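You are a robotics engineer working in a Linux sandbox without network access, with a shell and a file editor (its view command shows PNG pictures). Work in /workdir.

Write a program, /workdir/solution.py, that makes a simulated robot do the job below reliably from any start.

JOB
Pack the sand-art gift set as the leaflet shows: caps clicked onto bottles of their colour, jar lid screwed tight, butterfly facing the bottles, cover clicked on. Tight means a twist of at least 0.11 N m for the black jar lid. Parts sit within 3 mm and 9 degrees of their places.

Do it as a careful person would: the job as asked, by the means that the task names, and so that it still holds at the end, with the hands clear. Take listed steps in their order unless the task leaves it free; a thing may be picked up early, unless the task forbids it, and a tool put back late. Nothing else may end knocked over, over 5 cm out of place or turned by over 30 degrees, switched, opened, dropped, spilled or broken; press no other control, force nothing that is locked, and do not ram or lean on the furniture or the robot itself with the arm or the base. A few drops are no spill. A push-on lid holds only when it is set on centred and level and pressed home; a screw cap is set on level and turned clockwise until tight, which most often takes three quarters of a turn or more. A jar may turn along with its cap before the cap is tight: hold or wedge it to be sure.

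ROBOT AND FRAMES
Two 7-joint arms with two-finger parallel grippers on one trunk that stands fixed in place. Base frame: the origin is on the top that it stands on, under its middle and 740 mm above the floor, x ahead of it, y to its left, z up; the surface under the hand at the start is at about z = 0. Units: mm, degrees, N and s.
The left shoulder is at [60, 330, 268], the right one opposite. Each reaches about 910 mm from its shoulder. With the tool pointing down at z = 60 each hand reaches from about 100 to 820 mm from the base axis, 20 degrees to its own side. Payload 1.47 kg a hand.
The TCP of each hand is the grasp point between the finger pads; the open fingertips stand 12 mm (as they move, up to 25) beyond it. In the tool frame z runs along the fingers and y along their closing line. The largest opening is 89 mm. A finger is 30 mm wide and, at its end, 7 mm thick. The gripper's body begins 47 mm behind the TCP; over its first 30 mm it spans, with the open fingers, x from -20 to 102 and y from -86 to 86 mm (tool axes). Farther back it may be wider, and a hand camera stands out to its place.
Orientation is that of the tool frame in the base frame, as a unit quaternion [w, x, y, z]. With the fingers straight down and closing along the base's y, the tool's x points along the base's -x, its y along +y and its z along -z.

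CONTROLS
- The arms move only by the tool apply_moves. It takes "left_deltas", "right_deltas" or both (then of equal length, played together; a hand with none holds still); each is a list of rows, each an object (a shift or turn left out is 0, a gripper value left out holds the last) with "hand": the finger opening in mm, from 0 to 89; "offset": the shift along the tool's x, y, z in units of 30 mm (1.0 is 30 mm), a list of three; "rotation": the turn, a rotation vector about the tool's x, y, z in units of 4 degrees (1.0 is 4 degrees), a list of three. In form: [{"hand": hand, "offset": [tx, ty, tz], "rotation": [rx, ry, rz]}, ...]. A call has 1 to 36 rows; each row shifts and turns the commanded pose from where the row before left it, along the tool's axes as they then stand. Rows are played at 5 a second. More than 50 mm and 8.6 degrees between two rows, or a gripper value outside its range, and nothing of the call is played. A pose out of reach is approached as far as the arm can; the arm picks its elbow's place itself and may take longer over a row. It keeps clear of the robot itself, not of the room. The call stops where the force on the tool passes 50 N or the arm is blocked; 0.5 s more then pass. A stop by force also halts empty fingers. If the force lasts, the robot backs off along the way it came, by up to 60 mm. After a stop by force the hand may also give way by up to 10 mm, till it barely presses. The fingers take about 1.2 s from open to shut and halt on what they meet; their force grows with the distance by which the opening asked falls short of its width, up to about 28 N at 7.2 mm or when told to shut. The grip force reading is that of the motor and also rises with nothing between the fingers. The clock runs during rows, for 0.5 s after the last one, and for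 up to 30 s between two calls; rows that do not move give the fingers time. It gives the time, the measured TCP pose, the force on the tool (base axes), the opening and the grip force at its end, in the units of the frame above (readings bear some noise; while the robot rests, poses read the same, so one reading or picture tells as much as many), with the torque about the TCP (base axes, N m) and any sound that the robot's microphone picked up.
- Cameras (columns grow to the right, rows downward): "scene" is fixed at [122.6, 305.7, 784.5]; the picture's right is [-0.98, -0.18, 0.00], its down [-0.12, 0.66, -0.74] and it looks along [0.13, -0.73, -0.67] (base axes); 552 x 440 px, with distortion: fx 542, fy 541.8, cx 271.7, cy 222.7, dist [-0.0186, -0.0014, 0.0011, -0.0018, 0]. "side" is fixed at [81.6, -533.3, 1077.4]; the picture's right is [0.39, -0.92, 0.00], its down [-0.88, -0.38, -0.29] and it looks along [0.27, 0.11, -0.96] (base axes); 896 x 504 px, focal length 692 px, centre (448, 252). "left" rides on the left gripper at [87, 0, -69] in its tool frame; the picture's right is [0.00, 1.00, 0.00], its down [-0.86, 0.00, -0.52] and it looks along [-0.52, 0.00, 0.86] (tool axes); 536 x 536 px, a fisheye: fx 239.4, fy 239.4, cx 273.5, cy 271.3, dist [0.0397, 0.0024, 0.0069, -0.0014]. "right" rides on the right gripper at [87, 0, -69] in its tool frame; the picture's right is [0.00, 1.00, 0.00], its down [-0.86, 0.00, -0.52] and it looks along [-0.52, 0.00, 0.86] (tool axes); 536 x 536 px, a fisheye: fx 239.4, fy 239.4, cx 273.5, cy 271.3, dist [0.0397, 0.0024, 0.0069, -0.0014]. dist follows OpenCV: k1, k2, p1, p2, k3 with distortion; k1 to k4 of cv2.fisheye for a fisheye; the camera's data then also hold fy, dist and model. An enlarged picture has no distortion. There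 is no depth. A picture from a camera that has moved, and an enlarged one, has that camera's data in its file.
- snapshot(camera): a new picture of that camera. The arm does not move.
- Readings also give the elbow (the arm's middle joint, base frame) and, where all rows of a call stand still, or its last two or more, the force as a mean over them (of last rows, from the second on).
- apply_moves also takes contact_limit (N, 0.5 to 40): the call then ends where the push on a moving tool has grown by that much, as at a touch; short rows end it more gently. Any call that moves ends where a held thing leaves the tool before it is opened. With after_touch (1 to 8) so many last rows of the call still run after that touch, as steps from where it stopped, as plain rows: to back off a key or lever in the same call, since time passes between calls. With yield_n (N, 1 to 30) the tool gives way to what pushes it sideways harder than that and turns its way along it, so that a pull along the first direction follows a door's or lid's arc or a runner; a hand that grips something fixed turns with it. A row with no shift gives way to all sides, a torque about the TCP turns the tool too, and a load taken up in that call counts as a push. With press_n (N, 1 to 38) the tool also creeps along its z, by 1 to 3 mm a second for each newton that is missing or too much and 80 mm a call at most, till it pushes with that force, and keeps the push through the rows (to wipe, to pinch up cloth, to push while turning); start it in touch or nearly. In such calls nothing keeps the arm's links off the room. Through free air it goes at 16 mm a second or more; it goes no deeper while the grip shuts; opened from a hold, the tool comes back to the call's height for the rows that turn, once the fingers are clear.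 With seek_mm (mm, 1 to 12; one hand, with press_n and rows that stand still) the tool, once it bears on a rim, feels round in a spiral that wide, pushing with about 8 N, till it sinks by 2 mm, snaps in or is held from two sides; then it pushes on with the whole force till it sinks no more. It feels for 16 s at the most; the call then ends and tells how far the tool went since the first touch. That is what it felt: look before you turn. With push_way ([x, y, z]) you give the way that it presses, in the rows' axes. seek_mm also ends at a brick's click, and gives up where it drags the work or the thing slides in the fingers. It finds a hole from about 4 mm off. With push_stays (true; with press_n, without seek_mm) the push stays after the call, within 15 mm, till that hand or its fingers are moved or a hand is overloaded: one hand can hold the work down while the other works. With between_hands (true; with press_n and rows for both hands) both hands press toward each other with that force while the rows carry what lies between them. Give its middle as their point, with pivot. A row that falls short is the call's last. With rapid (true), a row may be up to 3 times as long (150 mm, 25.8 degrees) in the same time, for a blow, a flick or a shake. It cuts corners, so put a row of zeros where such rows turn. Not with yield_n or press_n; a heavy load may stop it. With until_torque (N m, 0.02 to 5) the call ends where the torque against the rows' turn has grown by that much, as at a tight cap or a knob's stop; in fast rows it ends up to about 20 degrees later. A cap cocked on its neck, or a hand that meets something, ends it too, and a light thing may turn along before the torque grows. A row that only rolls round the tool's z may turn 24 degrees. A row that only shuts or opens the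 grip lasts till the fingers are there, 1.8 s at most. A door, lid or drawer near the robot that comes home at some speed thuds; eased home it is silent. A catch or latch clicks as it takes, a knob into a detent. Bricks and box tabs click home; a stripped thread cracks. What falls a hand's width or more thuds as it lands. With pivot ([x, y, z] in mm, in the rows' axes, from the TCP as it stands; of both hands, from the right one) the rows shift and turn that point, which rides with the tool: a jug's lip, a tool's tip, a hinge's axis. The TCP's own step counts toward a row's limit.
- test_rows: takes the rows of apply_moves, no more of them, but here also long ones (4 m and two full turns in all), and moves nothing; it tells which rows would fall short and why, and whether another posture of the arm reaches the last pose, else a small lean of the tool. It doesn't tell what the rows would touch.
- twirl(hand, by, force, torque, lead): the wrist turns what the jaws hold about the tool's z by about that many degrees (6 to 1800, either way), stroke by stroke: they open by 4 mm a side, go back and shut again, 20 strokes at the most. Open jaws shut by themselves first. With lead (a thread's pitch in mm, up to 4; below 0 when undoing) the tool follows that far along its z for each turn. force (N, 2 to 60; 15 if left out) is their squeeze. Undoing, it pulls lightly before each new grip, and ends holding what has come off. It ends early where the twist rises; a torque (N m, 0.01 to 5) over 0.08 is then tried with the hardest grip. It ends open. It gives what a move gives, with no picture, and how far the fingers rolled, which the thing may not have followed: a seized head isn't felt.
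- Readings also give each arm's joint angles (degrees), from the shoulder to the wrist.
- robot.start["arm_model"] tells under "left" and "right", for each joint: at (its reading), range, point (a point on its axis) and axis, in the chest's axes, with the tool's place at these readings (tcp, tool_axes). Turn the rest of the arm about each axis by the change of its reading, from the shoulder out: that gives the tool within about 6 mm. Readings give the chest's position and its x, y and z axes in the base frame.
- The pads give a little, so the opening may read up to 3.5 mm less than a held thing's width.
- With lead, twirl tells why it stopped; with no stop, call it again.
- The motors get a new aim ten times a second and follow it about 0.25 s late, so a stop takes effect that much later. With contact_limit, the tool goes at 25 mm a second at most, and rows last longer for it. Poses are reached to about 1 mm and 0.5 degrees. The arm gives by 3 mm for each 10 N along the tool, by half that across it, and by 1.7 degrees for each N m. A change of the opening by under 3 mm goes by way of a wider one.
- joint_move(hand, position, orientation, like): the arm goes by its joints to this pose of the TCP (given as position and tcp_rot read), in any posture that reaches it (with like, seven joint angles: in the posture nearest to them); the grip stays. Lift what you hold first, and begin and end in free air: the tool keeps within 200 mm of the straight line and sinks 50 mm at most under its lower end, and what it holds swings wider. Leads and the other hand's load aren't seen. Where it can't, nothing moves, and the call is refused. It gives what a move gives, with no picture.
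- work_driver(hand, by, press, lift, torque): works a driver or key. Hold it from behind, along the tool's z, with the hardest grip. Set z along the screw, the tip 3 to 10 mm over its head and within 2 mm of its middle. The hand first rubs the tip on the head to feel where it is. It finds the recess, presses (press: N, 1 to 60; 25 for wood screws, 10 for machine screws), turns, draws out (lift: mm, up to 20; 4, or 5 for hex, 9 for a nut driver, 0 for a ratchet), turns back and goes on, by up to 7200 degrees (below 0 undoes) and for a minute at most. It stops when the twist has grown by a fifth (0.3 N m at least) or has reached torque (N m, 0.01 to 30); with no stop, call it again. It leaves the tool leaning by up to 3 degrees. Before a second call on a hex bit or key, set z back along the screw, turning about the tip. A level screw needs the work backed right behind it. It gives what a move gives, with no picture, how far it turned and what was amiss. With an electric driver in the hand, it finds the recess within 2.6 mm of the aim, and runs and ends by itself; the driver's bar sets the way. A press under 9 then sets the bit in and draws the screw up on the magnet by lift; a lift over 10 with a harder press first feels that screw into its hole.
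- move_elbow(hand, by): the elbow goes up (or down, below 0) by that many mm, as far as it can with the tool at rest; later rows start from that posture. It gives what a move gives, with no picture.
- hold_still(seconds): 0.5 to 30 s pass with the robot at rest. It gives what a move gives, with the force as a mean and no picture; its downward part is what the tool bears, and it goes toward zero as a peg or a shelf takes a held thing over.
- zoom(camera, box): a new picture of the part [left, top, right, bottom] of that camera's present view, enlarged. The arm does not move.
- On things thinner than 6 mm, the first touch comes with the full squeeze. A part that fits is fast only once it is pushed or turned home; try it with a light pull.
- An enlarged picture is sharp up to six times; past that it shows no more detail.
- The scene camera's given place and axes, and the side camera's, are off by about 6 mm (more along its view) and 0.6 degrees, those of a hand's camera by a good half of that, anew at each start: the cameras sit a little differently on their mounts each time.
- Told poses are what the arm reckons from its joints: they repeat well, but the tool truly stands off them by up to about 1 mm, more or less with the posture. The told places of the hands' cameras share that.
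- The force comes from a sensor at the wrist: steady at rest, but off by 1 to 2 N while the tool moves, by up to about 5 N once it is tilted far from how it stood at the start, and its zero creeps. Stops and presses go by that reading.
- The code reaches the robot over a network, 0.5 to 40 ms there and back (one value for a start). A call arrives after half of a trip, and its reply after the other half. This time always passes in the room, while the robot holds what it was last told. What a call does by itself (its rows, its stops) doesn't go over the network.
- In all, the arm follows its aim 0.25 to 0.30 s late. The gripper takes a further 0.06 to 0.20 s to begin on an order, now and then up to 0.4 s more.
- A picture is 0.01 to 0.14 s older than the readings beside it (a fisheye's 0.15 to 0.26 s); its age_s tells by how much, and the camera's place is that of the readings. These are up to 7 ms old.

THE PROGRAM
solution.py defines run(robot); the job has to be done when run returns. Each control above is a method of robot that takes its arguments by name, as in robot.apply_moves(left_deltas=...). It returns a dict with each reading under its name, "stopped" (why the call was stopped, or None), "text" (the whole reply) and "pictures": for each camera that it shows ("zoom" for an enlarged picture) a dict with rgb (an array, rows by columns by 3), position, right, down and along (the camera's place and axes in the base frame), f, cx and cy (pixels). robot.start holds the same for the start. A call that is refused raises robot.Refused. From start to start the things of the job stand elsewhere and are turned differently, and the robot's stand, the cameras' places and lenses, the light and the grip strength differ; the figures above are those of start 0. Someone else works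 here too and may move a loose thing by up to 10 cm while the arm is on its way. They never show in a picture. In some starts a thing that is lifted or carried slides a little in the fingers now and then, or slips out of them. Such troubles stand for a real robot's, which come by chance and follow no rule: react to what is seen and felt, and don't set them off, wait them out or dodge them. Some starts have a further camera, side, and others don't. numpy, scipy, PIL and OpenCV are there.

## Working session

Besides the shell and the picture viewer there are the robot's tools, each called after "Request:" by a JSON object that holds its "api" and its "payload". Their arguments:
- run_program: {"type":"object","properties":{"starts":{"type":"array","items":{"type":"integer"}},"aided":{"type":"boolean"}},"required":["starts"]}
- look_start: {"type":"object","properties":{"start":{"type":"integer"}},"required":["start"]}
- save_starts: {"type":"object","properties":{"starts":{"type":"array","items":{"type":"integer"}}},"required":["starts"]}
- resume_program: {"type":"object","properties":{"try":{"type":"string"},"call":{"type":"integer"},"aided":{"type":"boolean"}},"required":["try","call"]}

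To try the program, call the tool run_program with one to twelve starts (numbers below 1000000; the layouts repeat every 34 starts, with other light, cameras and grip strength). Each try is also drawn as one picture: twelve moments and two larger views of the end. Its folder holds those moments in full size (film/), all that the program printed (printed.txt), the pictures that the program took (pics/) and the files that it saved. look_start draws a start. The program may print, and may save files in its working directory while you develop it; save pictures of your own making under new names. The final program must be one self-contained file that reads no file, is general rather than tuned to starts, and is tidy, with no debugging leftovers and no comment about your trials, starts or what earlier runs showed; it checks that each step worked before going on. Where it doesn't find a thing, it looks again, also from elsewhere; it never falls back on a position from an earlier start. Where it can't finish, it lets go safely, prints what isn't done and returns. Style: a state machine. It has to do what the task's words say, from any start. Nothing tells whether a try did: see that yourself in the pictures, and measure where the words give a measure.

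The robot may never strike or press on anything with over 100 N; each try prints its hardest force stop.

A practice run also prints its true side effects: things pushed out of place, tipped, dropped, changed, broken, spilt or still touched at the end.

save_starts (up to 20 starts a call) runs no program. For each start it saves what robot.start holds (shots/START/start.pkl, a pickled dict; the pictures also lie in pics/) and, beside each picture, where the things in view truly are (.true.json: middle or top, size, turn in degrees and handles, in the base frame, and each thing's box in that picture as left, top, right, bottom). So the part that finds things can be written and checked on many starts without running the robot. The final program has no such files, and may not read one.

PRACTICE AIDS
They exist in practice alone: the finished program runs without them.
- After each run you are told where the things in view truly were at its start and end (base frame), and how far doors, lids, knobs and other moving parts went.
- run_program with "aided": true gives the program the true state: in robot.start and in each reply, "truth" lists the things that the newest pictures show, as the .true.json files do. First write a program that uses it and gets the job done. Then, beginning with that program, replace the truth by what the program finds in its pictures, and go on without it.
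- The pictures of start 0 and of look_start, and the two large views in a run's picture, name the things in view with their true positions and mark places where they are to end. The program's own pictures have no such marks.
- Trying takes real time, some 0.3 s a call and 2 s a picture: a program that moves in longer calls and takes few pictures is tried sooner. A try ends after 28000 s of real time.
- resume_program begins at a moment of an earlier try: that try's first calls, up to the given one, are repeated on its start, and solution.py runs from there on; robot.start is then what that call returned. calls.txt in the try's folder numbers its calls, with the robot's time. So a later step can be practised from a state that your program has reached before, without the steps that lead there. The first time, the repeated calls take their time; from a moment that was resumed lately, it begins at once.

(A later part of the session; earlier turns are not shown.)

View /workdir/view/ends.png

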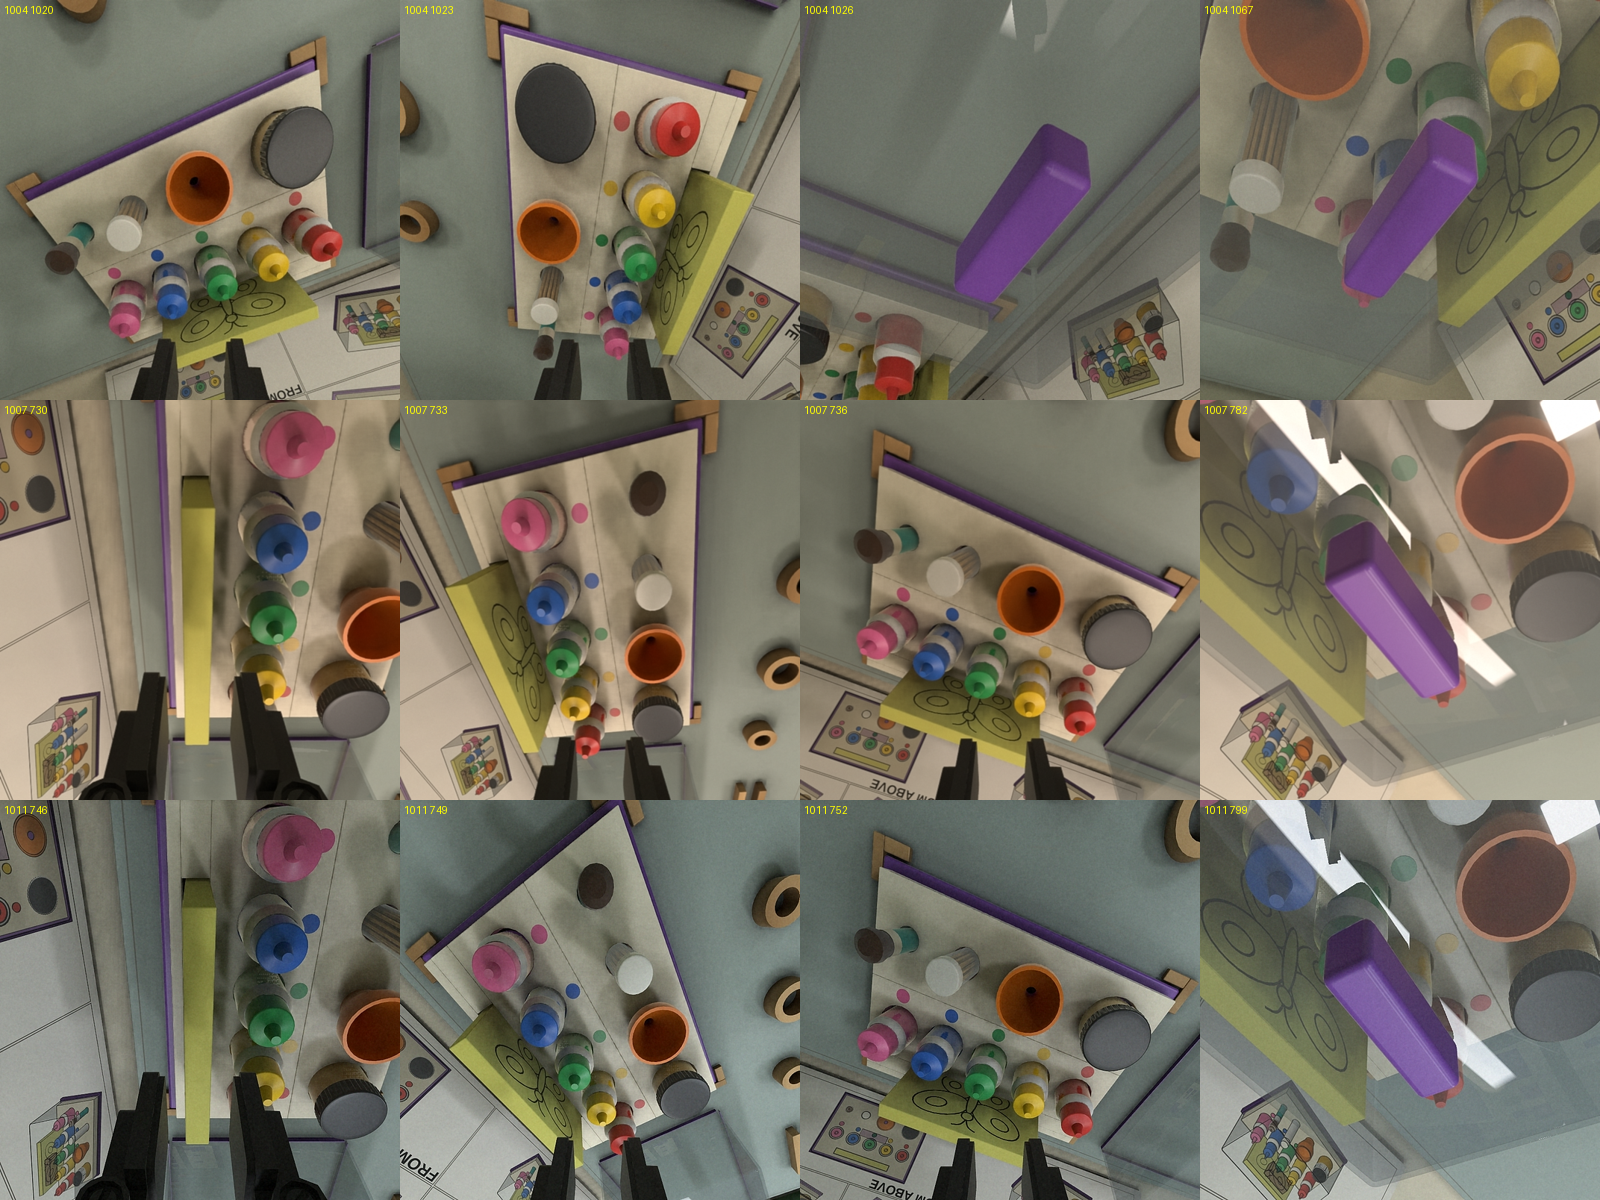

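```bash
cd /workdir; ls src; cat dev/probe_col.py; cat dev/t40.py; grep -n "COLUMNS\|SELF_MARGINS\|self_margin\|def arm_solids\|GUARD\|guard" src/*.py
```

```text
00_head.py
10_geometry.py
20_body.py
30_motion.py
40_views.py
45_shapes.py
48_fitting.py
50_room.py
52_finding.py
60_planner.py
65_world.py
70_scout.py
80_job.py
def PROBE(job):
    job.find_tray(); job.change_hands(); job.change_hands()
    arm=job.arm; arm.grip(16)
    sp=job.world.space(); q,_=sp.best_posture(Pose((230,-220,220),tool_axes(35,0)),READY); job.world.go_to(q)
    out=[]
    def rows(poses):
        cur=arm.pose; r=[]
        for g in poses:
            r.append({"offset":((g.p-cur.p)@cur.R/30).tolist(),"rotation":(turn_of(cur.R.T@g.R)/4).tolist()}); cur=g
        return r
    tip=fingertip(16)
    for lean in (30,60):
        for az in (35,0,70,110,-35):
            for z in (15,28,40,52,64,76,95):
                d=heading(az); R=tool_axes(az,0)@spin(1,lean)
                if R[:,2]@d>0: R=tool_axes(az,0)@spin(1,-lean)
                def at(r): return Pose(np.array([60,-330,z])+r*d-R[:,2]*(tip-16),R)
                P=[at(170)+60*UP,at(170),at(80)]
                try: t=job.robot.test_rows(left_deltas=rows(P))['text']
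                except Exception as e: t='ERR '+str(e)
                out.append((lean,az,z,t))
    pickle.dump(out,open('probe.pkl','wb')); _print(out[0][3][-700:])
from p3 import *
def trial(i,name,xy,parks):
    rng=np.random.default_rng(i); W,rb=make(i,rng); W.unknown=[]; L=Arm(rb,'left')
    for p in W.parts:
        if p.name==name: break
        p.move_to(W.seat(p)); p.packed=True
    if xy: p.move_to(Pose([*xy,0]))
    t=time.time(); m=W.plan(p); print(i,name,p.middle.round(),'right:',desc(m) if m else None,round(time.time()-t,1))
    for park in parks:
        t=time.time(); H=W.for_other(L,np.array(park,float)); m=H.plan(p)
        print('    left',park,(desc(m),m.take.posture.round(),m.put.part.p.round(),L.self_margin) if m else None,round(time.time()-t,1),flush=True)
if __name__=='__main__':
    parks=[(70,15,-75,75,0,80,0),(0,-15,0,80,0,80,0)]
    for q in parks: print(link_frames('right',np.array(q,float))[0][0].round()[[2,4,7]].tolist(), tool_pose('right',np.array(q,float)).axis)
    trial(14,'blue cap',None,parks); trial(9,'pink cap',None,parks[:1]); trial(24,'lid',(120,-250),parks); trial(24,'lid',(155,-330),parks); trial(24,'lid',(60,-230),parks)
src/20_body.py:21:COLUMNS = [Ball(shoulder * [1, 1, 0] + (x, 0, z), radius) for shoulder in SHOULDERS.values()  # what the arms stand on
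src/20_body.py:69:def guard_balls(width):
src/20_body.py:116:def arm_solids(side, q):
src/20_body.py:178:    return np.min([clearance(outer, outer_radii, COLUMNS),
src/30_motion.py:17:        self.carried, self.guard = (np.vstack([balls(width), np.reshape(load, (-1, 4))])
src/30_motion.py:18:                                    for balls in (hand_balls, guard_balls))
src/30_motion.py:27:        arm, hand = body_balls(self.side, q, self.guard)
src/30_motion.py:29:                          self_gap(arm, hand, self.guard[:, 3]) - self.arm.self_margin)
src/30_motion.py:94:TRAVEL_MARGIN, BERTH, SELF_MARGINS = 16.0, 42.0, (5.0, 2.0, -1.0)
src/30_motion.py:166:        self.shunned, self.self_margin, self.dice = [], SELF_MARGINS[0], np.random.default_rng(0)
src/60_planner.py:42:        swept, margin = hand_sweep(hold.width, opening), self.arm.self_margin
src/60_planner.py:46:                                             (guard_balls(opening), COLUMNS, margin, 10.0)):
src/65_world.py:139:        for margin in SELF_MARGINS:
src/65_world.py:140:            self.arm.self_margin = margin
src/65_world.py:143:            if any(move.cost < FAIR_COST or margin < SELF_MARGINS[0] for _, _, move in offers):
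src/65_world.py:145:        _, self.arm.self_margin, move = min(offers, key=lambda offer: offer[0], default=(0, SELF_MARGINS[0], None))
```

```bash
cd /workdir; cat runs/047_start456/printed.txt | head -60; ls runs/047_start456; ls dev
```

```text
left hand would fall short: row 3 (row 3: the arm would meet the robot's body; short by 37.0 mm and 0.0 degrees; no clear posture reaches the last pose from here)
calls.txt
film
film.png
log.txt
pics
printed.txt
probe.pkl
saved.pkl
solution.py
__pycache__
base.py
brief.sh
build.py
c1.py
c2.py
c3.py
c4.py
c5.py
carve.py
carve2.py
ck.py
common.py
d1.py
d2.py
d3.py
e1.py
e10.py
e11.py
e12.py
e13.py
e14.py
e15.py
e15b.py
e2.py
e3.py
e4.py
e5.py
e6.py
e7.py
e8.py
e9.py
fake.py
final_v1.py
hl.py
ih0.pkl
ih1.pkl
il.py
inhands.pkl
inspects.pkl
kin0.py
lib.py
log.py
m1.py
m10.py
m11.py
m12.py
m13.py
m14.py
m15.py
m16.py
m17.py
m18.py
m2.py
m3.py
m4.py
m5.py
m6.py
m7.py
m8.py
m9.py
montage.py
near.pkl
p1.py
p2.py
p3.py
p4.py
pics.py
probe.py
probe_cap.py
probe_col.py
q1.py
q2.py
q3.py
q4.py
q5.py
q6.py
q7.py
q8.py
q9.py
r1.py
r2.py
r3.py
r4.py
r5.py
r6.py
s1.py
sheet.py
show.py
sol.py
t1.py
t10.py
t11.py
t12.py
t13.py
t14.py
t15.py
t16.py
t17.py
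t18.py
t19.py
t2.py
t20.py
t21.py
t22.py
t22b.py
t23.py
t24.py
t25.py
t26.py
t27.py
t28.py
t29.py
t3.py
t30.py
t31.py
t32.py
t33.py
t34.py
t4.py
t40.py
t41.py
t42.py
t5.py
t6.py
t7.py
t8.py
t9.py
tilted.pkl
tl.py
tools.py
tools_sub.py
truth.py
tube.pkl
tubesurvey.pkl
v1.py
v2.py
v3.py
vox.pkl
```

```bash
cd /workdir; cat src/20_body.py; cat src/30_motion.py
```

```text
# ---------------------------------------------------------------- the robot's body

WORKER, HELPER = "right", "left"
PARKED = {"left": np.array([-45, -10, 0, 110, 0, 80, -135.0]), "right": np.array([70, 12, -72, 78, 0, 105, 0.0])}
SHOULDERS = {"left": np.array([60.0, 330.0, 268.0]), "right": np.array([60.0, -330.0, 268.0])}
JOINT_SIGNS = {"left": np.array([-1, 1, -1, 1, -1, 1, -1]), "right": np.ones(7)}
JOINT_LOW = np.array([-175, -116, -175, -3, -175, -95, -175])
JOINT_HIGH = np.array([175, 118, 175, 181, 175, 178, 175])
LINK_OFFSETS = np.array([(0, 0, 0), (0, 0, 0), (0, 0, 293), (52.5, 0, 0), (-77.5, 0, 342.5),
                         (0, 0, 0), (-76, 0, 97), (0, 0, 150)], float)
LINK_CAPSULES = [  # link, the path of its middle line, radius
    (1, [(0, 0, 0), (0, 82, 0), (0, 82, 105), (0, 0, 105)], 53),
    (1, [(0, 0, 140), (0, 0, 220)], 46),
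    (2, [(0, 0, -55), (0, 0, -18), (52, 8, 0), (52, -40, 0)], 47),
    (3, [(0, -80, 0), (-77, -78, 85), (-77, 0, 85)], 46),
    (3, [(-77, 0, 120), (-77, 0, 180)], 41),
    (4, [(0, -12, -140), (0, -56, -80), (0, -56, -35)], 36),
    (5, [(0, -54, 0), (0, 16, 0)], 40),
    (5, [(-38, 0, 0), (-76, 0, 0), (-76, 0, 85)], 43),
]
COLUMNS = [Ball(shoulder * [1, 1, 0] + (x, 0, z), radius) for shoulder in SHOULDERS.values()  # what the arms stand on
           for x, z, radius in ((21, 27, 58), (12, 68, 66), (3, 143, 63), (0, 189, 58), (0, 261, 58), (-60, 25, 48))]
TRUNK = [Solid(Pose((0, 0, 0)), (-120, -50, 0), (80, 50, 190)), Solid(Pose((0, 0, 0)), (-160, -35, 0), (0, 35, 950))]
FULLY_OPEN = 89.0
CAMERA_MOUNT = Pose((86.7, 0, -69.3), spin(1, -31.1) @ spin(2, 90))


def link_balls():
    balls = []
    for link, path, radius in LINK_CAPSULES:
        path = np.array(path, float)
        balls.append((link, *path[0], radius))
        for a, b in zip(path, path[1:]):
            steps = int(np.ceil(np.linalg.norm(b - a) / 42))
            balls += [(link, *(a + (b - a) * (k + 1) / steps), radius) for k in range(steps)]
    balls = np.array(balls)
    return balls[:, 0].astype(int), balls[:, 1:4], balls[:, 4]


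BALL_LINKS, BALL_CENTRES, BALL_RADII = link_balls()


def fingertip(width):
    """How far the fingertips stand beyond the TCP at this opening."""
    return np.sqrt(55 ** 2 - (width / 2 - 9) ** 2) - 30


def knuckle_at(width):
    return np.array([0, np.interp(width, [0, 25, 50, 89], [43, 54, 65, 78]),
                     np.interp(width, [0, 25, 50, 89], [-42, -48, -54, -68])])


def hand_balls(width):
    """Balls (x, y, z, radius) that cover the gripper closely, in the tool frame."""
    tip, half, knuckle = fingertip(width), width / 2, knuckle_at(width)
    pin = np.array([0, half + 9, tip - 47])
    finger = [(x, half + 3.5, tip - z, 3.5) for x in (-12, -4, 4, 12) for z in (3.3, 11, 20, 34)]
    finger += [(x, half + y, tip - 0.3, 0.3) for x in (-14.7, 14.7) for y in (0.3, 6.7)]
    finger += [(x, half + 7, tip - z, 6) for x in (-3, 3) for z in (16, 30)]
    finger += [(*(pin + x * X), 10) for x in (-5, 5)] + [(*(pin + knuckle) / 2, 10), (*knuckle, 11)]
    side = finger + [(x, y, -55, 10) for x in (-11, 21) for y in (14, 42)]
    side += [(4, 22, -88, 31), (0, 12, -125, 38), (-46, 7, -91, 12), (-46, 7, -110, 12)]
    middle = [(0, 0, -160, 39), (0, -42, -165, 12), (91, 0, -82, 21), (68, 0, -101, 9), (50, 0, -112, 9)]
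    side = np.array(side, float)
    return np.vstack([side, side * [1, -1, 1, 1], middle])


@lru_cache(maxsize=None)
def guard_balls(width):
    """The coarser balls that the robot keeps clear of its own body."""
    tip, half = fingertip(width), width / 2
    side = np.array([(0, half - 3, tip - 16, 26), (0, half + 11, tip - 40, 21),
                     (*knuckle_at(width), 13), (7, 19, -86, 46)])
    return np.vstack([side, side * [1, -1, 1, 1], (93, 0, -85, 22), (-42, 0, -100, 16), (0, 0, -150, 42)])


def hand_solids(tool, width):
    """Boxes that cover what the hand's camera sees of the hand."""
    tip, half = fingertip(width), width / 2
    boxes = [((-20, -95, -140), (36, 95, -44))]
    for side in (-1, 1):
        for x, y0, y1, z0, z1 in ((17, half - 1, half + 9, tip - 44, tip + 2),
                                  (11, half, half + 16, tip - 44, tip - 8),
                                  (17, max(half - 20, 0), half + 45, -50, tip - 38)):
            boxes.append(((-x, min(side * y0, side * y1), z0), (x, max(side * y0, side * y1), z1)))
    return [Solid(tool, *box) for box in boxes]


def link_frames(side, q):
    """Origins and axes of the seven links and the tool, for rows of joint angles."""
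    q = np.atleast_2d(q) * JOINT_SIGNS[side]
    p, R = np.tile(SHOULDERS[side], (len(q), 1)), np.tile(np.eye(3), (len(q), 1, 1))
    origins, axes = [], []
    for i, offset in enumerate(LINK_OFFSETS):
        p = p + R @ offset
        R = R @ (spin(2, 180) if i == 7 else spin(2 - i % 2, q[:, i]))
        origins.append(p)
        axes.append(R)
    return np.stack(origins, 1), np.stack(axes, 1)


def tool_pose(side, q):
    origins, axes = link_frames(side, q)
    return Pose(origins[0, 7], axes[0, 7])


def body_balls(side, q, carried):
    """Centres of the arm's balls, and of the balls that ride with the tool."""
    origins, axes = link_frames(side, q)
    centres = BALL_CENTRES * [1, JOINT_SIGNS[side][0], 1]
    arm = origins[:, BALL_LINKS] + np.einsum("nbij,bj->nbi", axes[:, BALL_LINKS], centres)
    hand = origins[:, 7, None] + carried[:, :3] @ axes[:, 7].transpose(0, 2, 1)
    return arm, hand


def arm_solids(side, q):
    """Cylinders that cover an arm in this posture."""
    centres = body_balls(side, q, np.zeros((1, 4)))[0][0]
    return ([Solid.cylinder(Pose(p), r, -r, r) for p, r in zip(centres[::2], BALL_RADII[::2] + 12)]
            + [Solid.cylinder(tool_pose(side, q), 112, -170, 30),
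               Solid.cylinder(Pose(SHOULDERS[side]), 64, -SHOULDERS[side][2], 0)])


def postures(side, pose, step=4.0):
    """The joint angles that put the tool at the pose, sampled over the last joint."""
    q7 = np.arange(-170.0, 171.0, step)
    R6 = pose.R @ spin(2, 180 - q7)
    wrist = pose.at(-LINK_OFFSETS[7]) - R6 @ LINK_OFFSETS[6] - SHOULDERS[side]
    upper, fore = LINK_OFFSETS[2] + LINK_OFFSETS[3], LINK_OFFSETS[4]
    cosine = (np.sum(wrist ** 2, 1) - upper @ upper - fore @ fore) / (
        2 * np.linalg.norm(upper) * np.linalg.norm(fore))
    u = unit(wrist)
    ux, uz = np.sum(u * R6[..., 0], 1), np.sum(u * R6[..., 2], 1)
    found = []
    with np.errstate(invalid="ignore", divide="ignore"):
        q4 = np.degrees(np.arccos(cosine) + np.arctan2(upper[0], upper[2]) - np.arctan2(fore[0], fore[2]))
        v = unit(spin(1, -q4) @ upper + fore)
        for flip in (1, -1):
            q6 = -np.degrees(np.arctan2(ux, uz) + flip * np.arccos(v[:, 2] / np.hypot(ux, uz)))
            R5 = R6 @ spin(1, -q6)
            z = R5[..., 2]
            x = (u - v[:, 2:] * z) / v[:, :1]
            R4 = np.stack([x, np.cross(z, x), z], -1)
            q5 = np.degrees(np.arctan2(np.sum(R4[..., 1] * R5[..., 0], 1), np.sum(x * R5[..., 0], 1)))
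            R3 = R4 @ spin(1, -q4)
            for s in (1, -1):
                q1, q2, q3 = np.degrees([np.arctan2(s * R3[:, 1, 2], s * R3[:, 0, 2]),
                                         s * np.arccos(R3[:, 2, 2]),
                                         np.arctan2(s * R3[:, 2, 1], -s * R3[:, 2, 0])])
                found.append(np.column_stack([q1, q2, q3, q4, q5, (q6 + 180) % 360 - 180, q7]))
    q = np.vstack(found) * JOINT_SIGNS[side]
    return q[np.all((q > JOINT_LOW + 4) & (q < JOINT_HIGH - 1), 1)]


def follow(side, q, pose, steps=3):
    """Where rows of joint angles end up when the tool goes to a nearby pose with the least motion."""
    q = np.array(q, float, ndmin=2)
    for k in range(steps + 2):
        origins, axes = link_frames(side, q)
        spins = np.stack([axes[:, i, :, 2 - i % 2] for i in range(7)], 1) * JOINT_SIGNS[side][:, None]
        jacobian = np.concatenate([np.cross(spins, origins[:, 7:] - origins[:, :7]) / 300, spins], 2)
        error = np.hstack([(pose.p - origins[:, 7]) / 300,
                           np.radians(turn_of(pose.R @ axes[:, 7].transpose(0, 2, 1)))])
        gram = jacobian.transpose(0, 2, 1) @ jacobian + 1e-4 * np.eye(6)
        change = (jacobian @ np.linalg.solve(gram, error[..., None]))[..., 0]
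        q += np.degrees(change) / max(steps - k, 1)
    return q


def self_gap(arm, hand, radii):
    """The least gap between parts of one arm that can meet."""
    def between(a, ra, b, rb):
        square = np.sum(a * a, 2)[:, :, None] + np.sum(b * b, 2)[:, None] - 2 * a @ b.transpose(0, 2, 1)
        return (np.sqrt(np.maximum(square, 0)) - ra[:, None] - rb).min((1, 2))

    near, fore, far = BALL_LINKS <= 1, (BALL_LINKS == 3) | (BALL_LINKS == 4), BALL_LINKS >= 4
    outer, outer_radii = np.concatenate([arm[:, far], hand], 1), np.append(BALL_RADII[far], radii)
    return np.min([clearance(outer, outer_radii, COLUMNS),
                   between(outer, outer_radii, arm[:, near], BALL_RADII[near]),
                   between(hand, radii, arm[:, fore], BALL_RADII[fore])], 0)
# ---------------------------------------------------------------- planning and moving


class Trouble(Exception):
    """A step did not work."""


class NoWay(Trouble):
    """The arm cannot get to where it was sent."""


class Space:
    """The room that one arm has, with a given opening and load."""

    def __init__(self, arm, solids, width, load=()):
        self.arm, self.side, self.solids = arm, arm.side, solids
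        self.carried, self.guard = (np.vstack([balls(width), np.reshape(load, (-1, 4))])
                                    for balls in (hand_balls, guard_balls))

    def hand_gap(self, poses):
        p, R = np.array([o.p for o in poses]), np.array([o.R for o in poses])
        centres = p[:, None] + self.carried[:, :3] @ R.transpose(0, 2, 1)
        return clearance(centres, self.carried[:, 3], self.solids)

    def link_gap(self, q):
        """What the links have to spare, for rows of joint angles."""
        arm, hand = body_balls(self.side, q, self.guard)
        return np.minimum(clearance(arm, BALL_RADII + LINK_MARGINS, self.solids),
                          self_gap(arm, hand, self.guard[:, 3]) - self.arm.self_margin)

    def gaps(self, q):
        hand = body_balls(self.side, q, self.carried)[1]
        return self.link_gap(q), clearance(hand, self.carried[:, 3], self.solids)

    def best_posture(self, pose, near, onward=()):
        """A posture for the pose from which straight moves also reach the onward poses, and its cost."""
        q = postures(self.side, pose)
        costs = 0.25 * joint_distance(q, near) + np.linalg.norm((q - q.clip(EASY_LOW, EASY_HIGH)) * STRAIN, axis=1)
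        costs += sum(3 * np.maximum(40 - joint_distance(q, other), 0) for other in self.arm.shunned)
        best = (None, np.inf)
        for batch in np.split(np.argsort(costs)[:48], (6, 20)):
            if not len(batch) or costs[batch[0]] >= best[1]:
                break
            end, spare = q[batch], self.link_gap(q[batch])
            for goal in onward:
                if np.any(spare > 0):
                    end = follow(self.side, end, goal)
                    inside = np.all((end > JOINT_LOW + 2) & (end < JOINT_HIGH - 1), 1)
                    inside &= np.linalg.norm(link_frames(self.side, end)[0][:, 7] - goal.p, axis=1) < 1
                    spare = np.where(inside, np.minimum(spare, self.link_gap(end)), -1)
            total = np.where(spare > 0, costs[batch] + 2 * np.maximum(20 - spare, 0), np.inf)
            best = min(best, (q[batch[np.argmin(total)]], total.min()), key=lambda pair: pair[1])
        return best

    def route(self, start, goal, hub):
        """Postures that lead from start to goal along free straight lines in joint space.

        Detours rise and draw toward the hub. Away from both ends, the hand keeps a wide berth if it can.
        """
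        ends = np.array([start, goal])
        tight = np.minimum(np.array(self.gaps(ends)) - 1, [[0], [TRAVEL_MARGIN]])

        def tolls(q):
            apart = np.maximum(np.abs(q[:, None] - ends).max(2) - 5, 0)
            links, hand = self.gaps(q)
            free = ((links > np.minimum((tight[0] + 0.3 * apart).min(1), 0))
                    & (hand > np.minimum((tight[1] + 0.3 * apart).min(1), TRAVEL_MARGIN)))
            wanted = np.minimum((tight[1] + 0.8 * apart).min(1), BERTH)
            return np.where(free, np.maximum(wanted - hand, 0), np.inf)

        def line_toll(a, b):
            q = joint_line(a, b)
            return tolls(q).sum() if np.isfinite(tolls(q[::5])).all() else np.inf

        def is_free(q):
            return np.isfinite(tolls(q)) & (np.linalg.norm(link_frames(self.side, q)[0][:, 7] - hub, axis=1) < farthest)

        if line_toll(start, goal) < 10:
            return [goal]
        farthest = np.linalg.norm(link_frames(self.side, ends)[0][:, 7] - hub, axis=1).max(initial=300) + 40
        for stops, scatter in ((3, 0), (8, 15)):
            seeds = np.linspace(start, goal, stops)
            seeds = np.vstack([ends, seeds + self.arm.dice.normal(0, scatter, seeds.shape) / JOINT_WEIGHTS])
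            nodes = detours(self.side, seeds[2:] if scatter == 0 else seeds, hub)
            path = cheapest_path(np.vstack([ends, nodes[tolls(nodes) < 12]]), line_toll)
            if path:
                return path
        paths = [grope(ends, is_free, self.arm.dice) for _ in range(3)]
        paths = [cheapest_path(np.vstack([ends, *path[1:-1]]), line_toll) or path[1:] for path in paths]
        return min(paths, key=lambda path: joint_distance(np.array([start, *path[:-1]]), np.array(path)).sum())


LINK_MARGINS = np.array([10, 10, 26, 26, 14, 12])[BALL_LINKS]  # wide at the elbow, which the robot places itself
TRAVEL_MARGIN, BERTH, SELF_MARGINS = 16.0, 42.0, (5.0, 2.0, -1.0)
JOINT_WEIGHTS = np.array([1, 1, 1, 1, 0.7, 0.7, 0.35])
GIVE = np.array([0.15, 0.15, 0.3])  # mm for each newton on the tool
EASY_LOW, EASY_HIGH = np.array([(-70, -60, -25, 0, -25, 35, -150), (70, 60, 25, 168, 25, 120, 150)])
STRAIN = np.array([1, 1, 1, 3, 1, 3, 1])  # what a degree outside the easy range costs


def joint_distance(a, b):
    return np.linalg.norm((a - b) * JOINT_WEIGHTS, axis=-1)


def joint_line(a, b):
    return np.linspace(a, b, int(np.abs(b - a).max() / 1.5) + 2)


def detours(side, q, hub):
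    """Postures with the tool higher, or nearer to the hub, than in these, and the wrist well bent."""
    pulls, lifts = np.array(list(product((0, 0.2, 0.5, 1), (0, 40, 90, 160))) * len(q)).T[..., None]
    least_bend, q = min(q[:2, 5].min() - 3, 20), np.repeat(q, len(lifts) // len(q), 0)
    origins, axes = link_frames(side, q)
    q = follow(side, q, Pose(origins[:, 7] + pulls * (hub - origins[:, 7]) + lifts * UP, axes[:, 7]), 6)
    return q[np.all((q > JOINT_LOW + 4) & (q < JOINT_HIGH - 2), 1) & (q[:, 5] > least_bend)]


def cheapest_path(nodes, line_toll):
    """The nodes that lead from the first to the second. Only promising lines are asked for their toll."""
    def shortest(lengths):
        onward, path = dijkstra(lengths, indices=1, return_predecessors=True)[1], [0]
        while onward[path[-1]] >= 0:
            path.append(onward[path[-1]])
        return list(zip(path, path[1:]))

    lengths = joint_distance(nodes[:, None], nodes) + 15
    known = np.zeros(lengths.shape, bool)
    for _ in range(250):
        untried = [line for line in shortest(np.where(known, lengths, 1.2 * lengths)) if not known[line]]
        for i, j in untried:
            lengths[i, j] = lengths[j, i] = lengths[i, j] + line_toll(nodes[i], nodes[j])
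            known[i, j] = known[j, i] = True
        if not untried:
            break
    return [nodes[j] for _, j in shortest(np.where(known, lengths, np.inf))]


def grope(ends, is_free, dice):
    """A way between two postures for when there is no plain one: a tree of random steps grows from each."""
    def extend(tree, aim):
        branch = tree[np.argmin(joint_distance(np.array([branch[-1] for branch in tree]), aim))]
        q = joint_line(branch[-1], aim)
        reach = np.cumprod(is_free(q[:12])).sum()
        reach = np.cumprod(is_free(q)).sum() if reach == 12 else reach
        if reach == len(q) or reach > 4:
            tree.append([*branch, aim if reach == len(q) else q[reach - 3]])
        return reach == len(q)

    trees = [[[end]] for end in ends]
    for k in range(4000):
        own, other = trees[k % 2], trees[1 - k % 2]
        step = dice.normal(0, dice.choice([6, 20]), 7) / JOINT_WEIGHTS
        size = len(own)
        extend(own, np.clip(own[dice.integers(size)][-1] + step, JOINT_LOW + 5, JOINT_HIGH - 5))
        if len(own) > size and extend(other, own[-1][-1]):
            return trees[0][-1] + trees[1][-1][-2::-1]
    raise NoWay("no free way for the arm")


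class Arm:
    """One arm: its latest readings, its moves, and the postures in which a step has just gone wrong."""

    def __init__(self, robot, side):
        self.robot, self.side = robot, side
        self.mount_error, self.sounds = np.zeros(6), ""
        self.shunned, self.self_margin, self.dice = [], SELF_MARGINS[0], np.random.default_rng(0)
        self.read(robot.start)
        self.aim = self.perch = self.pose  # the perch is where the last way through free air ended
        self.goal, self.free_force = self.q, self.force
        self.first_view = self.view_in(robot.start, side)

    def read(self, reply):
        def value(name):
            return np.array(reply[f"{self.side}_{name}"], float)

        self.pose = Pose(value("position"), Rotation.from_quat(np.roll(value("tcp_rot"), -1)).as_matrix())
        self.force, self.torque, self.q = value("contact_force"), value("torque"), value("joint angles")
        self.width, self.stopped, self.text = float(value("gripper_width")), reply.get("stopped"), reply["text"]
        self.sounds += str(reply.get("heard") or "")

    def rows_to(self, goal, step):
        """Rows that take the commanded pose straight to the goal."""
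        shift, twist = goal.p - self.aim.p, turn_of(self.aim.R.T @ goal.R)
        n = int(max(1, np.ceil(np.linalg.norm(shift) / step), np.ceil(np.linalg.norm(twist) / 8)))
        return [{"offset": (shift @ self.aim.R @ turn(twist * k / n) / n / 30).tolist(),
                 "rotation": (twist / n / 4).tolist()} for k in range(n)]

    def play(self, rows, **options):
        self.read(self.robot.apply_moves(**{self.side + "_deltas": rows}, **options))

    def line(self, goal, step=25.0, **options):
        """Moves the tool straight to the goal. Tells whether it got there without a stop."""
        rows = self.rows_to(goal, step)
        for k in range(0, len(rows), 36):
            self.play(rows[k:k + 36], **options)
            if self.stopped or "out of reach" in self.text:
                self.aim = self.pose
                return False
        self.aim = goal
        return True

    def place(self, goal):
        """Moves the tool to the goal, and makes up for what it falls short."""
        if not self.line(goal, contact_limit=10):
            raise Trouble("the hand was stopped in free air")
        miss = goal.p - self.pose.p
        if np.linalg.norm(miss) > 0.25:
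            self.line(goal + miss)
            self.aim = goal

    def lower(self, goal, force, step=3.0):
        """Lowers the tool toward the goal till it meets this force. Tells how far short it stopped."""
        self.line(goal, step, contact_limit=force)
        return self.pose.p[2] - goal.p[2]

    def press(self, push, rows=({},) * 5, **options):
        """Keeps up this push, in base axes, while the rows are played."""
        way = unit(push) @ self.pose.R
        self.play(list(rows), press_n=float(np.linalg.norm(push)), push_way=way.tolist(), **options)

    def ease(self):
        """Takes the push off after a press."""
        self.play([{"offset": ((self.force - self.free_force) @ self.pose.R * GIVE / 30).tolist()}])
        self.aim = self.pose

    def tare(self):
        """Takes the force at rest as zero, and listens anew."""
        self.rest()
        self.free_force, self.sounds = self.force, ""

    def heard_click(self):
        return "snap" in self.sounds or "click" in self.sounds

    def grip(self, width):
        self.play([{"hand": float(np.clip(width, 0, FULLY_OPEN))}])

    def rest(self, seconds=0.5):
        self.read(self.robot.hold_still(seconds=seconds))

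    def view_in(self, reply, name):
        return View(reply["pictures"][name], self.pose.p, self.width, self.mount_error)

    def snapshot(self):
        return self.view_in(self.robot.snapshot(camera=self.side), self.side)

    def zoom(self, target, radius):
        """An enlarged view of a ball round the target."""
        lens, local = self.first_view, camera_on(self.pose, self.mount_error).local(target)
        half = np.clip(lens.focal[0] * radius / np.linalg.norm(local), 45, 150)
        middle = np.clip(lens.project(lens.pose.at(local)), half + 1, len(lens.rgb) - half - 1)
        box = np.round(np.append(middle - half, middle + half)).astype(int).tolist()
        return self.view_in(self.robot.zoom(camera=self.side, box=box), "zoom")

    def travel(self, goal, space, hub):
        """Takes the arm to a posture through free air."""
        self.goal = goal
        for _ in range(4):
            if all(self.hop_to(q) for q in space.route(self.q, goal, hub)):
                return
        raise NoWay("the arm does not get there")

    def hop_to(self, goal):
        """Goes straight in joint space, in shorter hops where long ones are refused. Tells whether it got there."""
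        start, length = self.q, np.max(np.abs(goal - self.q) * JOINT_WEIGHTS)
        if length < 55 and self.joint_move(goal):
            if self.stopped:
                trouble = Trouble(f"the arm was stopped on its way ({self.stopped})")
                self.joint_move(start)
                raise trouble
            return joint_distance(self.q, goal) < 40
        stops = np.linspace(start, goal, max(int(length / 45), 1) + 2)[1:]
        return length >= 6 and all(self.hop_to(q) for q in stops)

    def joint_move(self, q):
        """Tells whether the robot took the order."""
        pose = tool_pose(self.side, q)
        try:
            self.read(self.robot.joint_move(hand=self.side, position=pose.p.tolist(), like=q.tolist(),
                                            orientation=np.roll(Rotation.from_matrix(pose.R).as_quat(), 1).tolist()))
        except self.robot.Refused:
            return False
        self.aim = self.perch = self.pose if self.stopped else pose
        return True
```

```bash
cd /workdir; cat src/60_planner.py; sed -n 1,165p src/65_world.py; diff src_v1/80_job.py src/80_job.py
```

```text
# ---------------------------------------------------------------- choosing how to take and put a part

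SPARE_OPENINGS, GROUND_GAP, SIDE_GAP, MOST_LEAN = (10.0, 5.0), 1.2, 2.0, 72
FAIR_COST, MOST_COST = 450, 750
READY = np.array([0, -20, 0, 140, 0, 70, 0])
Station = namedtuple("Station", "part tool opening lift posture cost")  # the posture is that of the lifted tool
Move = namedtuple("Move", "hold take put cost seats", defaults=[False])


def load_balls(shape, in_hand):
    return np.column_stack([in_hand.at(shape.balls[:, :3]), shape.balls[:, 3]])


@lru_cache(maxsize=None)
def hand_sweep(width, opening):
    """Balls that cover the hand both at this opening and shut on a part of this width."""
    return np.unique(np.vstack([hand_balls(width), hand_balls(opening)]), axis=0)


class Site:
    """The poses in which a part may be taken or put, and what each would cost with a given hold.

    With a pinch, the open fingers must also be seen to clear the part's own solids.
    """

    def __init__(self, arm, shape, poses, grounds, solids, costs=0.0, spare=SPARE_OPENINGS[0], own_solids=()):
        self.arm, self.shape, self.poses, self.grounds, self.solids = arm, shape, poses, grounds, solids
        self.p, self.R = np.array([o.p for o in poses]), np.array([o.R for o in poses])
        self.costs, self.spare, self.own_solids, self.reach_costs = costs, spare, own_solids, {}

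    def rough_costs(self, holds):
        """For each hold and pose, what the tool's lean costs; infinite where a fingertip would be in the table."""
        lean = np.degrees(np.arccos(np.clip(-np.array([hold.pose.R[2] for hold in holds]) @ self.R[:, 2].T, -1, 1)))
        corners = np.array([hold.pose.local([(x, y, fingertip(hold.width)) for x in (-15, 15)
                                             for y in (-hold.width / 2, hold.width / 2)]) for hold in holds])
        lowest = self.p[:, 2] + np.min(corners @ self.R[:, 2].T, 1)
        return np.where((lean < MOST_LEAN) & (lowest > GROUND_GAP), 0.3 * lean + 0.004 * lean ** 2 + self.costs, np.inf)

    def hand_costs(self, hold, rough):
        """The cost of each pose for the hand alone; infinite where it has no room."""
        opening, costs = hold.width + self.spare, rough.copy()
        swept, margin = hand_sweep(hold.width, opening), self.arm.self_margin
        for balls, solids, least, wanted in ((swept, self.grounds, GROUND_GAP, 3.0),
                                             (swept, self.solids, SIDE_GAP, 8.0),
                                             (hand_sweep(opening, opening), self.own_solids, GROUND_GAP, 2.5),
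                                             (guard_balls(opening), COLUMNS, margin, 10.0)):
            left = np.isfinite(costs)
            if left.any() and solids:
                centres = self.p[left, None] + hold.pose.local(balls[:, :3]) @ self.R[left].transpose(0, 2, 1)
                gap = clearance(centres, balls[:, 3], solids, wanted)
                costs[left] += np.where(gap > least, 3 * (wanted - gap), np.inf)
        return costs

    def station(self, hold, i):
        """Where the arm stands to take or put the part in pose i."""
        tool, solids = self.poses[i] @ hold.pose.inverse(), self.grounds + self.solids
        loaded = Space(self.arm, solids, hold.width + self.spare, load_balls(self.shape, hold.pose))
        bare = Space(self.arm, solids + self.shape.solids(self.poses[i]), hold.width + self.spare)
        lifts = np.arange(40.0, 165.0, 10.0)
        raised = [tool + lift * UP for lift in lifts]
        gaps = np.minimum(np.minimum(loaded.hand_gap(raised), bare.hand_gap(raised)), TRAVEL_MARGIN + 2)
        lift = lifts[np.argmax(gaps > gaps.max() - 1)]
        posture, cost = bare.best_posture(tool + lift * UP, READY, [tool + lift / 2 * UP, tool])
        cost += 2 * np.clip(cost - 60, 0, 50)
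        return Station(self.poses[i], tool, hold.width + self.spare, lift, posture, cost)

    def best_station(self, hold):
        i = self.cheapest(hold, self.hand_costs(hold, self.rough_costs([hold])[0]), MOST_COST)[1]
        station = None if i is None else self.station(hold, i)
        return station if station and station.posture is not None else None

    def cheapest(self, hold, costs, bound):
        """The cost and the number of the best pose, the arm's posture counted in."""
        best = (bound, None)
        for i in np.argsort(costs)[:24]:
            if costs[i] + 8 >= best[0]:
                break
            key = (i, *np.round(hold.pose.R.ravel(), 2), *np.round(hold.pose.p / 20))
            if key not in self.reach_costs:
                self.reach_costs[key] = self.station(hold, i).cost
            best = min(best, (costs[i] + self.reach_costs[key], i), key=lambda pair: pair[0])
        return best


def best_move(holds, source, target):
    """The best way to take a part at one site and put it at another; None if there is none."""
    takes, puts = source.rough_costs(holds), target.rough_costs(holds)
    bounds = np.array([hold.cost for hold in holds]) + takes.min(1) + puts.min(1)
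    best = Move(None, None, None, MOST_COST)
    for k in np.argsort(bounds):
        hold = holds[k]
        if bounds[k] + 30 >= best.cost:
            break
        take = source.hand_costs(hold, takes[k])
        put = target.hand_costs(hold, puts[k]) if np.isfinite(take).any() else take
        if hold.cost + take.min() + put.min() + 30 >= best.cost:
            continue
        take_cost, i = source.cheapest(hold, take, best.cost - hold.cost - put.min() - 15)
        put_cost, j = (np.inf, None) if i is None else target.cheapest(hold, put, best.cost - hold.cost - take_cost)
        if j is not None:
            stations = source.station(hold, i), target.station(hold, j)
            if all(station.posture is not None for station in stations):
                best = Move(hold, *stations, hold.cost + take_cost + put_cost)
    return best if best.hold else None


def resting(shape, spot, R):
    """The pose in which the shape, so turned, touches the ground with its middle over the spot."""
    return Pose(spot - (R @ shape.middle) * [1, 1, 0] - np.min(shape.outline @ R[2]) * UP, R)


def free_spots(room, solids, near, side, count=6):
    """Roomy places on the mat or the table that this arm and the worker reach, and a cost for each."""
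    grid = room.tray.at(level_grid((-300, -270), (70, 340), 0, 15)).reshape(-1, 3)
    grid[:, 2] = room.floor(grid)
    level = np.ptp(room.floor(grid[:, None] + 34 * heading(np.arange(0, 360, 45))), axis=1) == 0
    room_left = clearance(grid[:, None] + 10 * UP, 0, solids, 75.0)
    reach, from_arm, from_trunk = (np.linalg.norm((grid - post)[:, :2], axis=1)
                                   for post in (SHOULDERS[side], SHOULDERS[WORKER], 0))
    headroom = clearance(grid[:, None] + np.outer((200, 300), UP), 0, solids, 170.0)
    cost = (0.8 * (75 - room_left) + 0.3 * (170 - headroom) + 0.4 * np.maximum(230 - from_arm, 0)
            + 0.4 * np.maximum(280 - from_trunk, 0) + 0.6 * np.maximum(reach - 660, 0)
            + 0.04 * np.linalg.norm(grid - near, axis=1))
    cost[~level | (room_left < 38)] = np.inf
    spots = []
    while len(spots) < count and np.isfinite(cost).any():
        spots.append((grid[np.argmin(cost)], cost.min()))
        cost[np.linalg.norm(grid - spots[-1][0], axis=1) < 45] = np.inf
    return spots
# ---------------------------------------------------------------- what is known of the parts


class Part:
    """A piece of the set. Its seat is a pose in the tray's frame, or in that of the part it goes on."""

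    def __init__(self, name, shape, paint, seat, host=None):
        self.name, self.shape, self.paint, self.seat, self.host = name, shape, paint, Pose(seat), host
        self.packed = self.fastened = self.staged = False
        self.tries, self.not_at = 0, []
        self.move_to(None)

    def move_to(self, pose, exact=False):
        self.pose, self.exact, self.solids = pose, exact, self.shape.solids(pose) if pose else []

    @property
    def middle(self):
        return self.pose.at(self.shape.middle)

    def misses_at(self, pose):
        """How often it was looked for in vain at about this place."""
        return sum(np.linalg.norm(pose.at(self.shape.middle) - place) < 20 for place in self.not_at)

    @property
    def may_seat(self):
        return self.host is None or self.host.packed


def gift_set():
    """The parts in the leaflet's order."""
    def well(name, z=WELL_FLOOR):
        return (*WELLS[name][:2], z)

    bottles = [Part(f"{colour} bottle", BOTTLE, colour, well(colour)) for colour in COLOURS]
    caps = [Part(f"{host.paint} cap", CAP, host.paint, (0, 0, 44), host) for host in bottles]
    jar = Part("jar", JAR, "gold", well("jar"))
    return [*bottles, *caps, jar, Part("lid", LID, "black", (0, 0, 34), jar),
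            Part("funnel", FUNNEL, "orange", well("funnel", TRAY_TOP - 14)),
            Part("tube", TUBE, "sticks", well("tube")), Part("brush", BRUSH, "teal", well("brush")),
            Part("card", CARD, "lime", (56, 0, WELL_FLOOR)), Part("cover", COVER, "purple", (0, 0, WELL_FLOOR))]


class World:
    """The room, the parts and the idle arm, and the moves that the other arm can make among them."""

    def __init__(self, room, parts, arm, idle_solids):
        self.room, self.parts, self.arm, self.idle_solids = room, parts, arm, idle_solids
        self.unknown = [room.work_area]

    def for_other(self, arm, posture):
        """The same world for the other arm, with this one standing in that posture."""
        world = copy(self)
        world.arm, world.idle_solids = arm, arm_solids(self.arm.side, posture)
        return world

    def obstacles(self, *ignored):
        """What stands on the ground, and the places where anything may be till a survey tells."""
        parts = [solid for part in self.parts if part not in ignored for solid in part.solids]
        return self.room.furniture + parts + self.unknown + self.idle_solids

    def space(self, carried=None, hold=None):
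        load = load_balls(carried.shape, hold.pose) if hold else ()
        return Space(self.arm, self.room.grounds + self.obstacles(carried), self.arm.width, load)

    def go_to(self, posture, carried=None, hold=None):
        self.arm.travel(posture, self.space(carried, hold), self.room.tray.at((-80, 20, 260)))

    def seat(self, part):
        frame = self.room.tray if part.host is None else Pose(part.host.pose.p, self.room.tray.R)
        return frame @ part.seat

    def off_seat(self, part):
        """How far a part is from its seat: sideways, upward and in degrees."""
        seat = self.seat(part)
        shift = part.pose.p - seat.p
        turned = min(np.linalg.norm(turn_of(part.pose.R @ twin.R.T)) for twin in part.shape.twins(seat, 2))
        return np.linalg.norm(shift[:2]), shift[2], turned

    def source(self, part, spare, own_solids=()):
        return Site(self.arm, part.shape, part.shape.twins(part.pose, 1.5 * spare), self.room.supports,
                    self.obstacles(part), spare=spare, own_solids=own_solids)

    def home(self, part):
        grounds = self.room.grounds + (part.host.solids if part.host else [])
        return Site(self.arm, part.shape, part.shape.twins(self.seat(part)), grounds,
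                    self.obstacles(part, part.host))

    def stage(self, part, tilt, roll_step=180, rise=0):
        """Roomy places to leave the part at this tilt; if lying, then handy to be stood up."""
        solids, poses, costs = self.obstacles(part), [], []
        space = Space(self.arm, self.room.grounds + solids, 40)
        for (spot, cost), yaw in product(free_spots(self.room, solids, part.pose.p, self.arm.side), range(0, 360, 30)):
            pose = resting(part.shape, spot + rise * UP, spin(2, yaw) @ spin(1, tilt))
            poses += part.shape.twins(pose, roll_step) if tilt else [pose]
            if tilt > 45:
                righting = Pose(spot + 45 * UP, tool_axes(yaw, 55))
                cost += min(space.best_posture(righting, READY)[1], 100)
                cost += 5 * max(15 - space.hand_gap([righting])[0], 0)
            costs += [cost] * (len(poses) - len(costs))
        if not poses:
            raise Trouble(f"no room to put the {part.name} down")
        return Site(self.arm, part.shape, poses, self.room.grounds, solids, np.array(costs) - min(costs))

    def best_from(self, source, part):
        """The best move from the source: to the part's seat, or to where it is easier to take."""
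        shape, tilt = part.shape, part.pose.tilt
        holds = [hold for hold in shape.holds if shape.can_seat(hold)]
        direct = self.arm.side == WORKER and (part.host is None or tilt < 10)
        best = best_move(holds, source, self.home(part)) if direct else None
        best, least = (best._replace(seats=True), best.cost) if best else (None, np.inf)
        goals = [(50, 0)] + [(80, shape.lean)] * (tilt > shape.lean > 0)
        goals += [(150 if rest > tilt - 15 else 100, rest) for rest in shape.rests[1:] if rest < tilt + 15]
        for extra, goal in goals:
            extra += 300 * (part.staged and abs(goal - tilt) < 15)
            move = best_move(shape.holds, source, self.stage(part, goal)) if least > extra + 80 else None
            if move and move.cost + extra < least:
                best, least = move, move.cost + extra
        return best

    def rescue(self, part):
        """A move that pinches a part to get it out of a tight corner."""
        tilt = min(part.shape.rests, key=lambda rest: abs(rest - part.pose.tilt))
        swept = [solid for depth in (0, 6, 12) for solid in part.shape.solids(part.pose + -depth * UP)]
        return best_move(part.shape.pinches, self.source(part, 8.0, swept), self.stage(part, tilt, 30))

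    def moves(self, part):
        """Moves with less and less room for the fingers, till one is fair; also a pinch where the hold is poor."""
        for spare in SPARE_OPENINGS:
            move = self.best_from(self.source(part, spare), part)
            yield move
            if move and move.cost < FAIR_COST:
                break
        if isinstance(part.shape, Turned) and (move is None or move.hold.cost >= POOR_HOLD):
            yield self.rescue(part)

    def plan(self, part):
        """The best move for the part. Where there is no fair one, the arm may come closer to itself."""
        offers = []
        for margin in SELF_MARGINS:
            self.arm.self_margin = margin
            offers += [(move.cost - 15 * margin - 6 * (move.take.opening - move.hold.width), margin, move)
                       for move in self.moves(part) if move]
            if any(move.cost < FAIR_COST or margin < SELF_MARGINS[0] for _, _, move in offers):
                break
        _, self.arm.self_margin, move = min(offers, key=lambda offer: offer[0], default=(0, SELF_MARGINS[0], None))
        return move

    def doubtful(self, part, move):
        """A part whose place is known only roughly, and which the move passes narrowly or which may bar it."""
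        for other in self.parts:
            if other is not part and other.pose and not other.exact:
                if move is None:
                    if other.solids[-1].distance(part.middle) < 80:
                        return other
                    continue
                tools = [station.tool + lift * UP for station in (move.take, move.put) for lift in (0, 20, 40)]
                if Space(self.arm, other.solids, move.take.opening).hand_gap(tools).min() < 11:
                    return other
        return None

    def plan_put(self, part, hold, may_seat):
        """The rest of a move for a part that is in the hand already."""
        if may_seat and part.shape.can_seat(hold):
            station = self.home(part).best_station(hold)
            if station:
3,5c3,4
< State = Enum("State", "FIND_TRAY CALIBRATE SURVEY CHOOSE AUDIT INSPECT PLAN APPROACH TAKE CARRY SET_DOWN INSERT "
<                       "CLICK RELEASE SCREW CHECK RECOVER FINISH DONE")
< PARKED = np.array([-45, -10, 0, 110, 0, 80, -135.0])
---
> State = Enum("State", "FIND_TRAY CHANGE_HANDS CALIBRATE SURVEY CHOOSE AUDIT INSPECT PLAN APPROACH TAKE CARRY "
>                       "SET_DOWN INSERT CLICK RELEASE SCREW CHECK RECOVER FINISH DONE")
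20c19
<         self.robot, self.arm, self.idle_arm = robot, Arm(robot, "right"), Arm(robot, "left")
---
>         self.robot, self.arm, self.idle_arm = robot, Arm(robot, HELPER), Arm(robot, WORKER)
37a37,40
>     @property
>     def helping(self):
>         return self.arm.side == HELPER
> 
46c49
<                 self.world = World(Room(tray), self.parts, self.arm, self.idle_arm)
---
>                 self.world = World(Room(tray), self.parts, self.arm, arm_solids(WORKER, self.idle_arm.q))
48c51
<                 return State.CALIBRATE
---
>                 return State.CHANGE_HANDS
50,52c53,55
<                 self.idle_arm.line(self.idle_arm.aim + shift * Y, contact_limit=8)
<                 self.idle_arm.rest()
<                 views = [self.idle_arm.snapshot()]
---
>                 self.arm.line(self.arm.aim + shift * Y, contact_limit=8)
>                 self.arm.rest()
>                 views = [self.arm.snapshot()]
55a59,65
>     def change_hands(self):
>         """Parks the arm that has been at work, and goes on with the other."""
>         self.world.go_to(PARKED[self.arm.side])
>         self.world = self.scout.world = self.world.for_other(self.idle_arm, self.arm.q)
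>         self.arm, self.idle_arm = self.idle_arm, self.arm
>         return State.CALIBRATE
> 
57,58d66
<         """Parks the idle arm, and measures the tray's place and how the camera sits on the working hand."""
<         World(self.world.room, self.parts, self.idle_arm, self.arm).go_to(PARKED)
60,66c68,70
<         views = self.scout.tray_views(TRAY_LOOKOUTS)
<         mount_error, tray, share = calibrate(views, spot_tray(views[1])[1])
<         note("calibrated", None, tray, share=share, error=mount_error)
<         if share < 0.4:
<             raise Trouble("the tray's holes do not show clearly")
<         self.arm.mount_error, self.world.room = mount_error, Room(tray)
<         return State.SURVEY
---
>         if self.helping or not self.arm.mount_error.any():
>             self.scout.calibrate(tray_known=self.helping)
>         return State.PLAN if self.helping else State.SURVEY
69d72
<         self.arm.grip(0)
80c83
<             self.part, self.troubles, self.arm.shunned = part, 0, []
---
>             self.part, self.troubles, self.arm.shunned, self.idle_arm.shunned = part, 0, [], []
113c116,119
<         """Chooses a move, and looks closely at the parts that the hand will pass narrowly."""
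---
>         """Chooses a move, and looks closely at the parts that the hand will pass narrowly.
> 
>         Where the move is poor, or has been troublesome, the helper takes over if it has a better one.
>         """
121a128,133
>         cost = self.move.cost if self.move else np.inf
>         if cost + 100 * self.troubles >= FAIR_COST and not self.helping:
>             fetch = self.world.for_other(self.idle_arm, PARKED[WORKER]).plan(self.part)
>             note("fetch", self.part, None, move=fetch)
>             if fetch and fetch.cost < cost:
>                 return State.CHANGE_HANDS
153c165
<             raise Trouble("the fingers met something on their way down")
---
>             raise Trouble("the fingers did not get down to it")
250c262
<             return State.CHOOSE
---
>             return State.CHANGE_HANDS if self.helping else State.CHOOSE
327c339
<         return State.SURVEY if self.arm.mount_error.any() else State.CALIBRATE
---
>         return State.CHANGE_HANDS if self.helping else State.CALIBRATE
```

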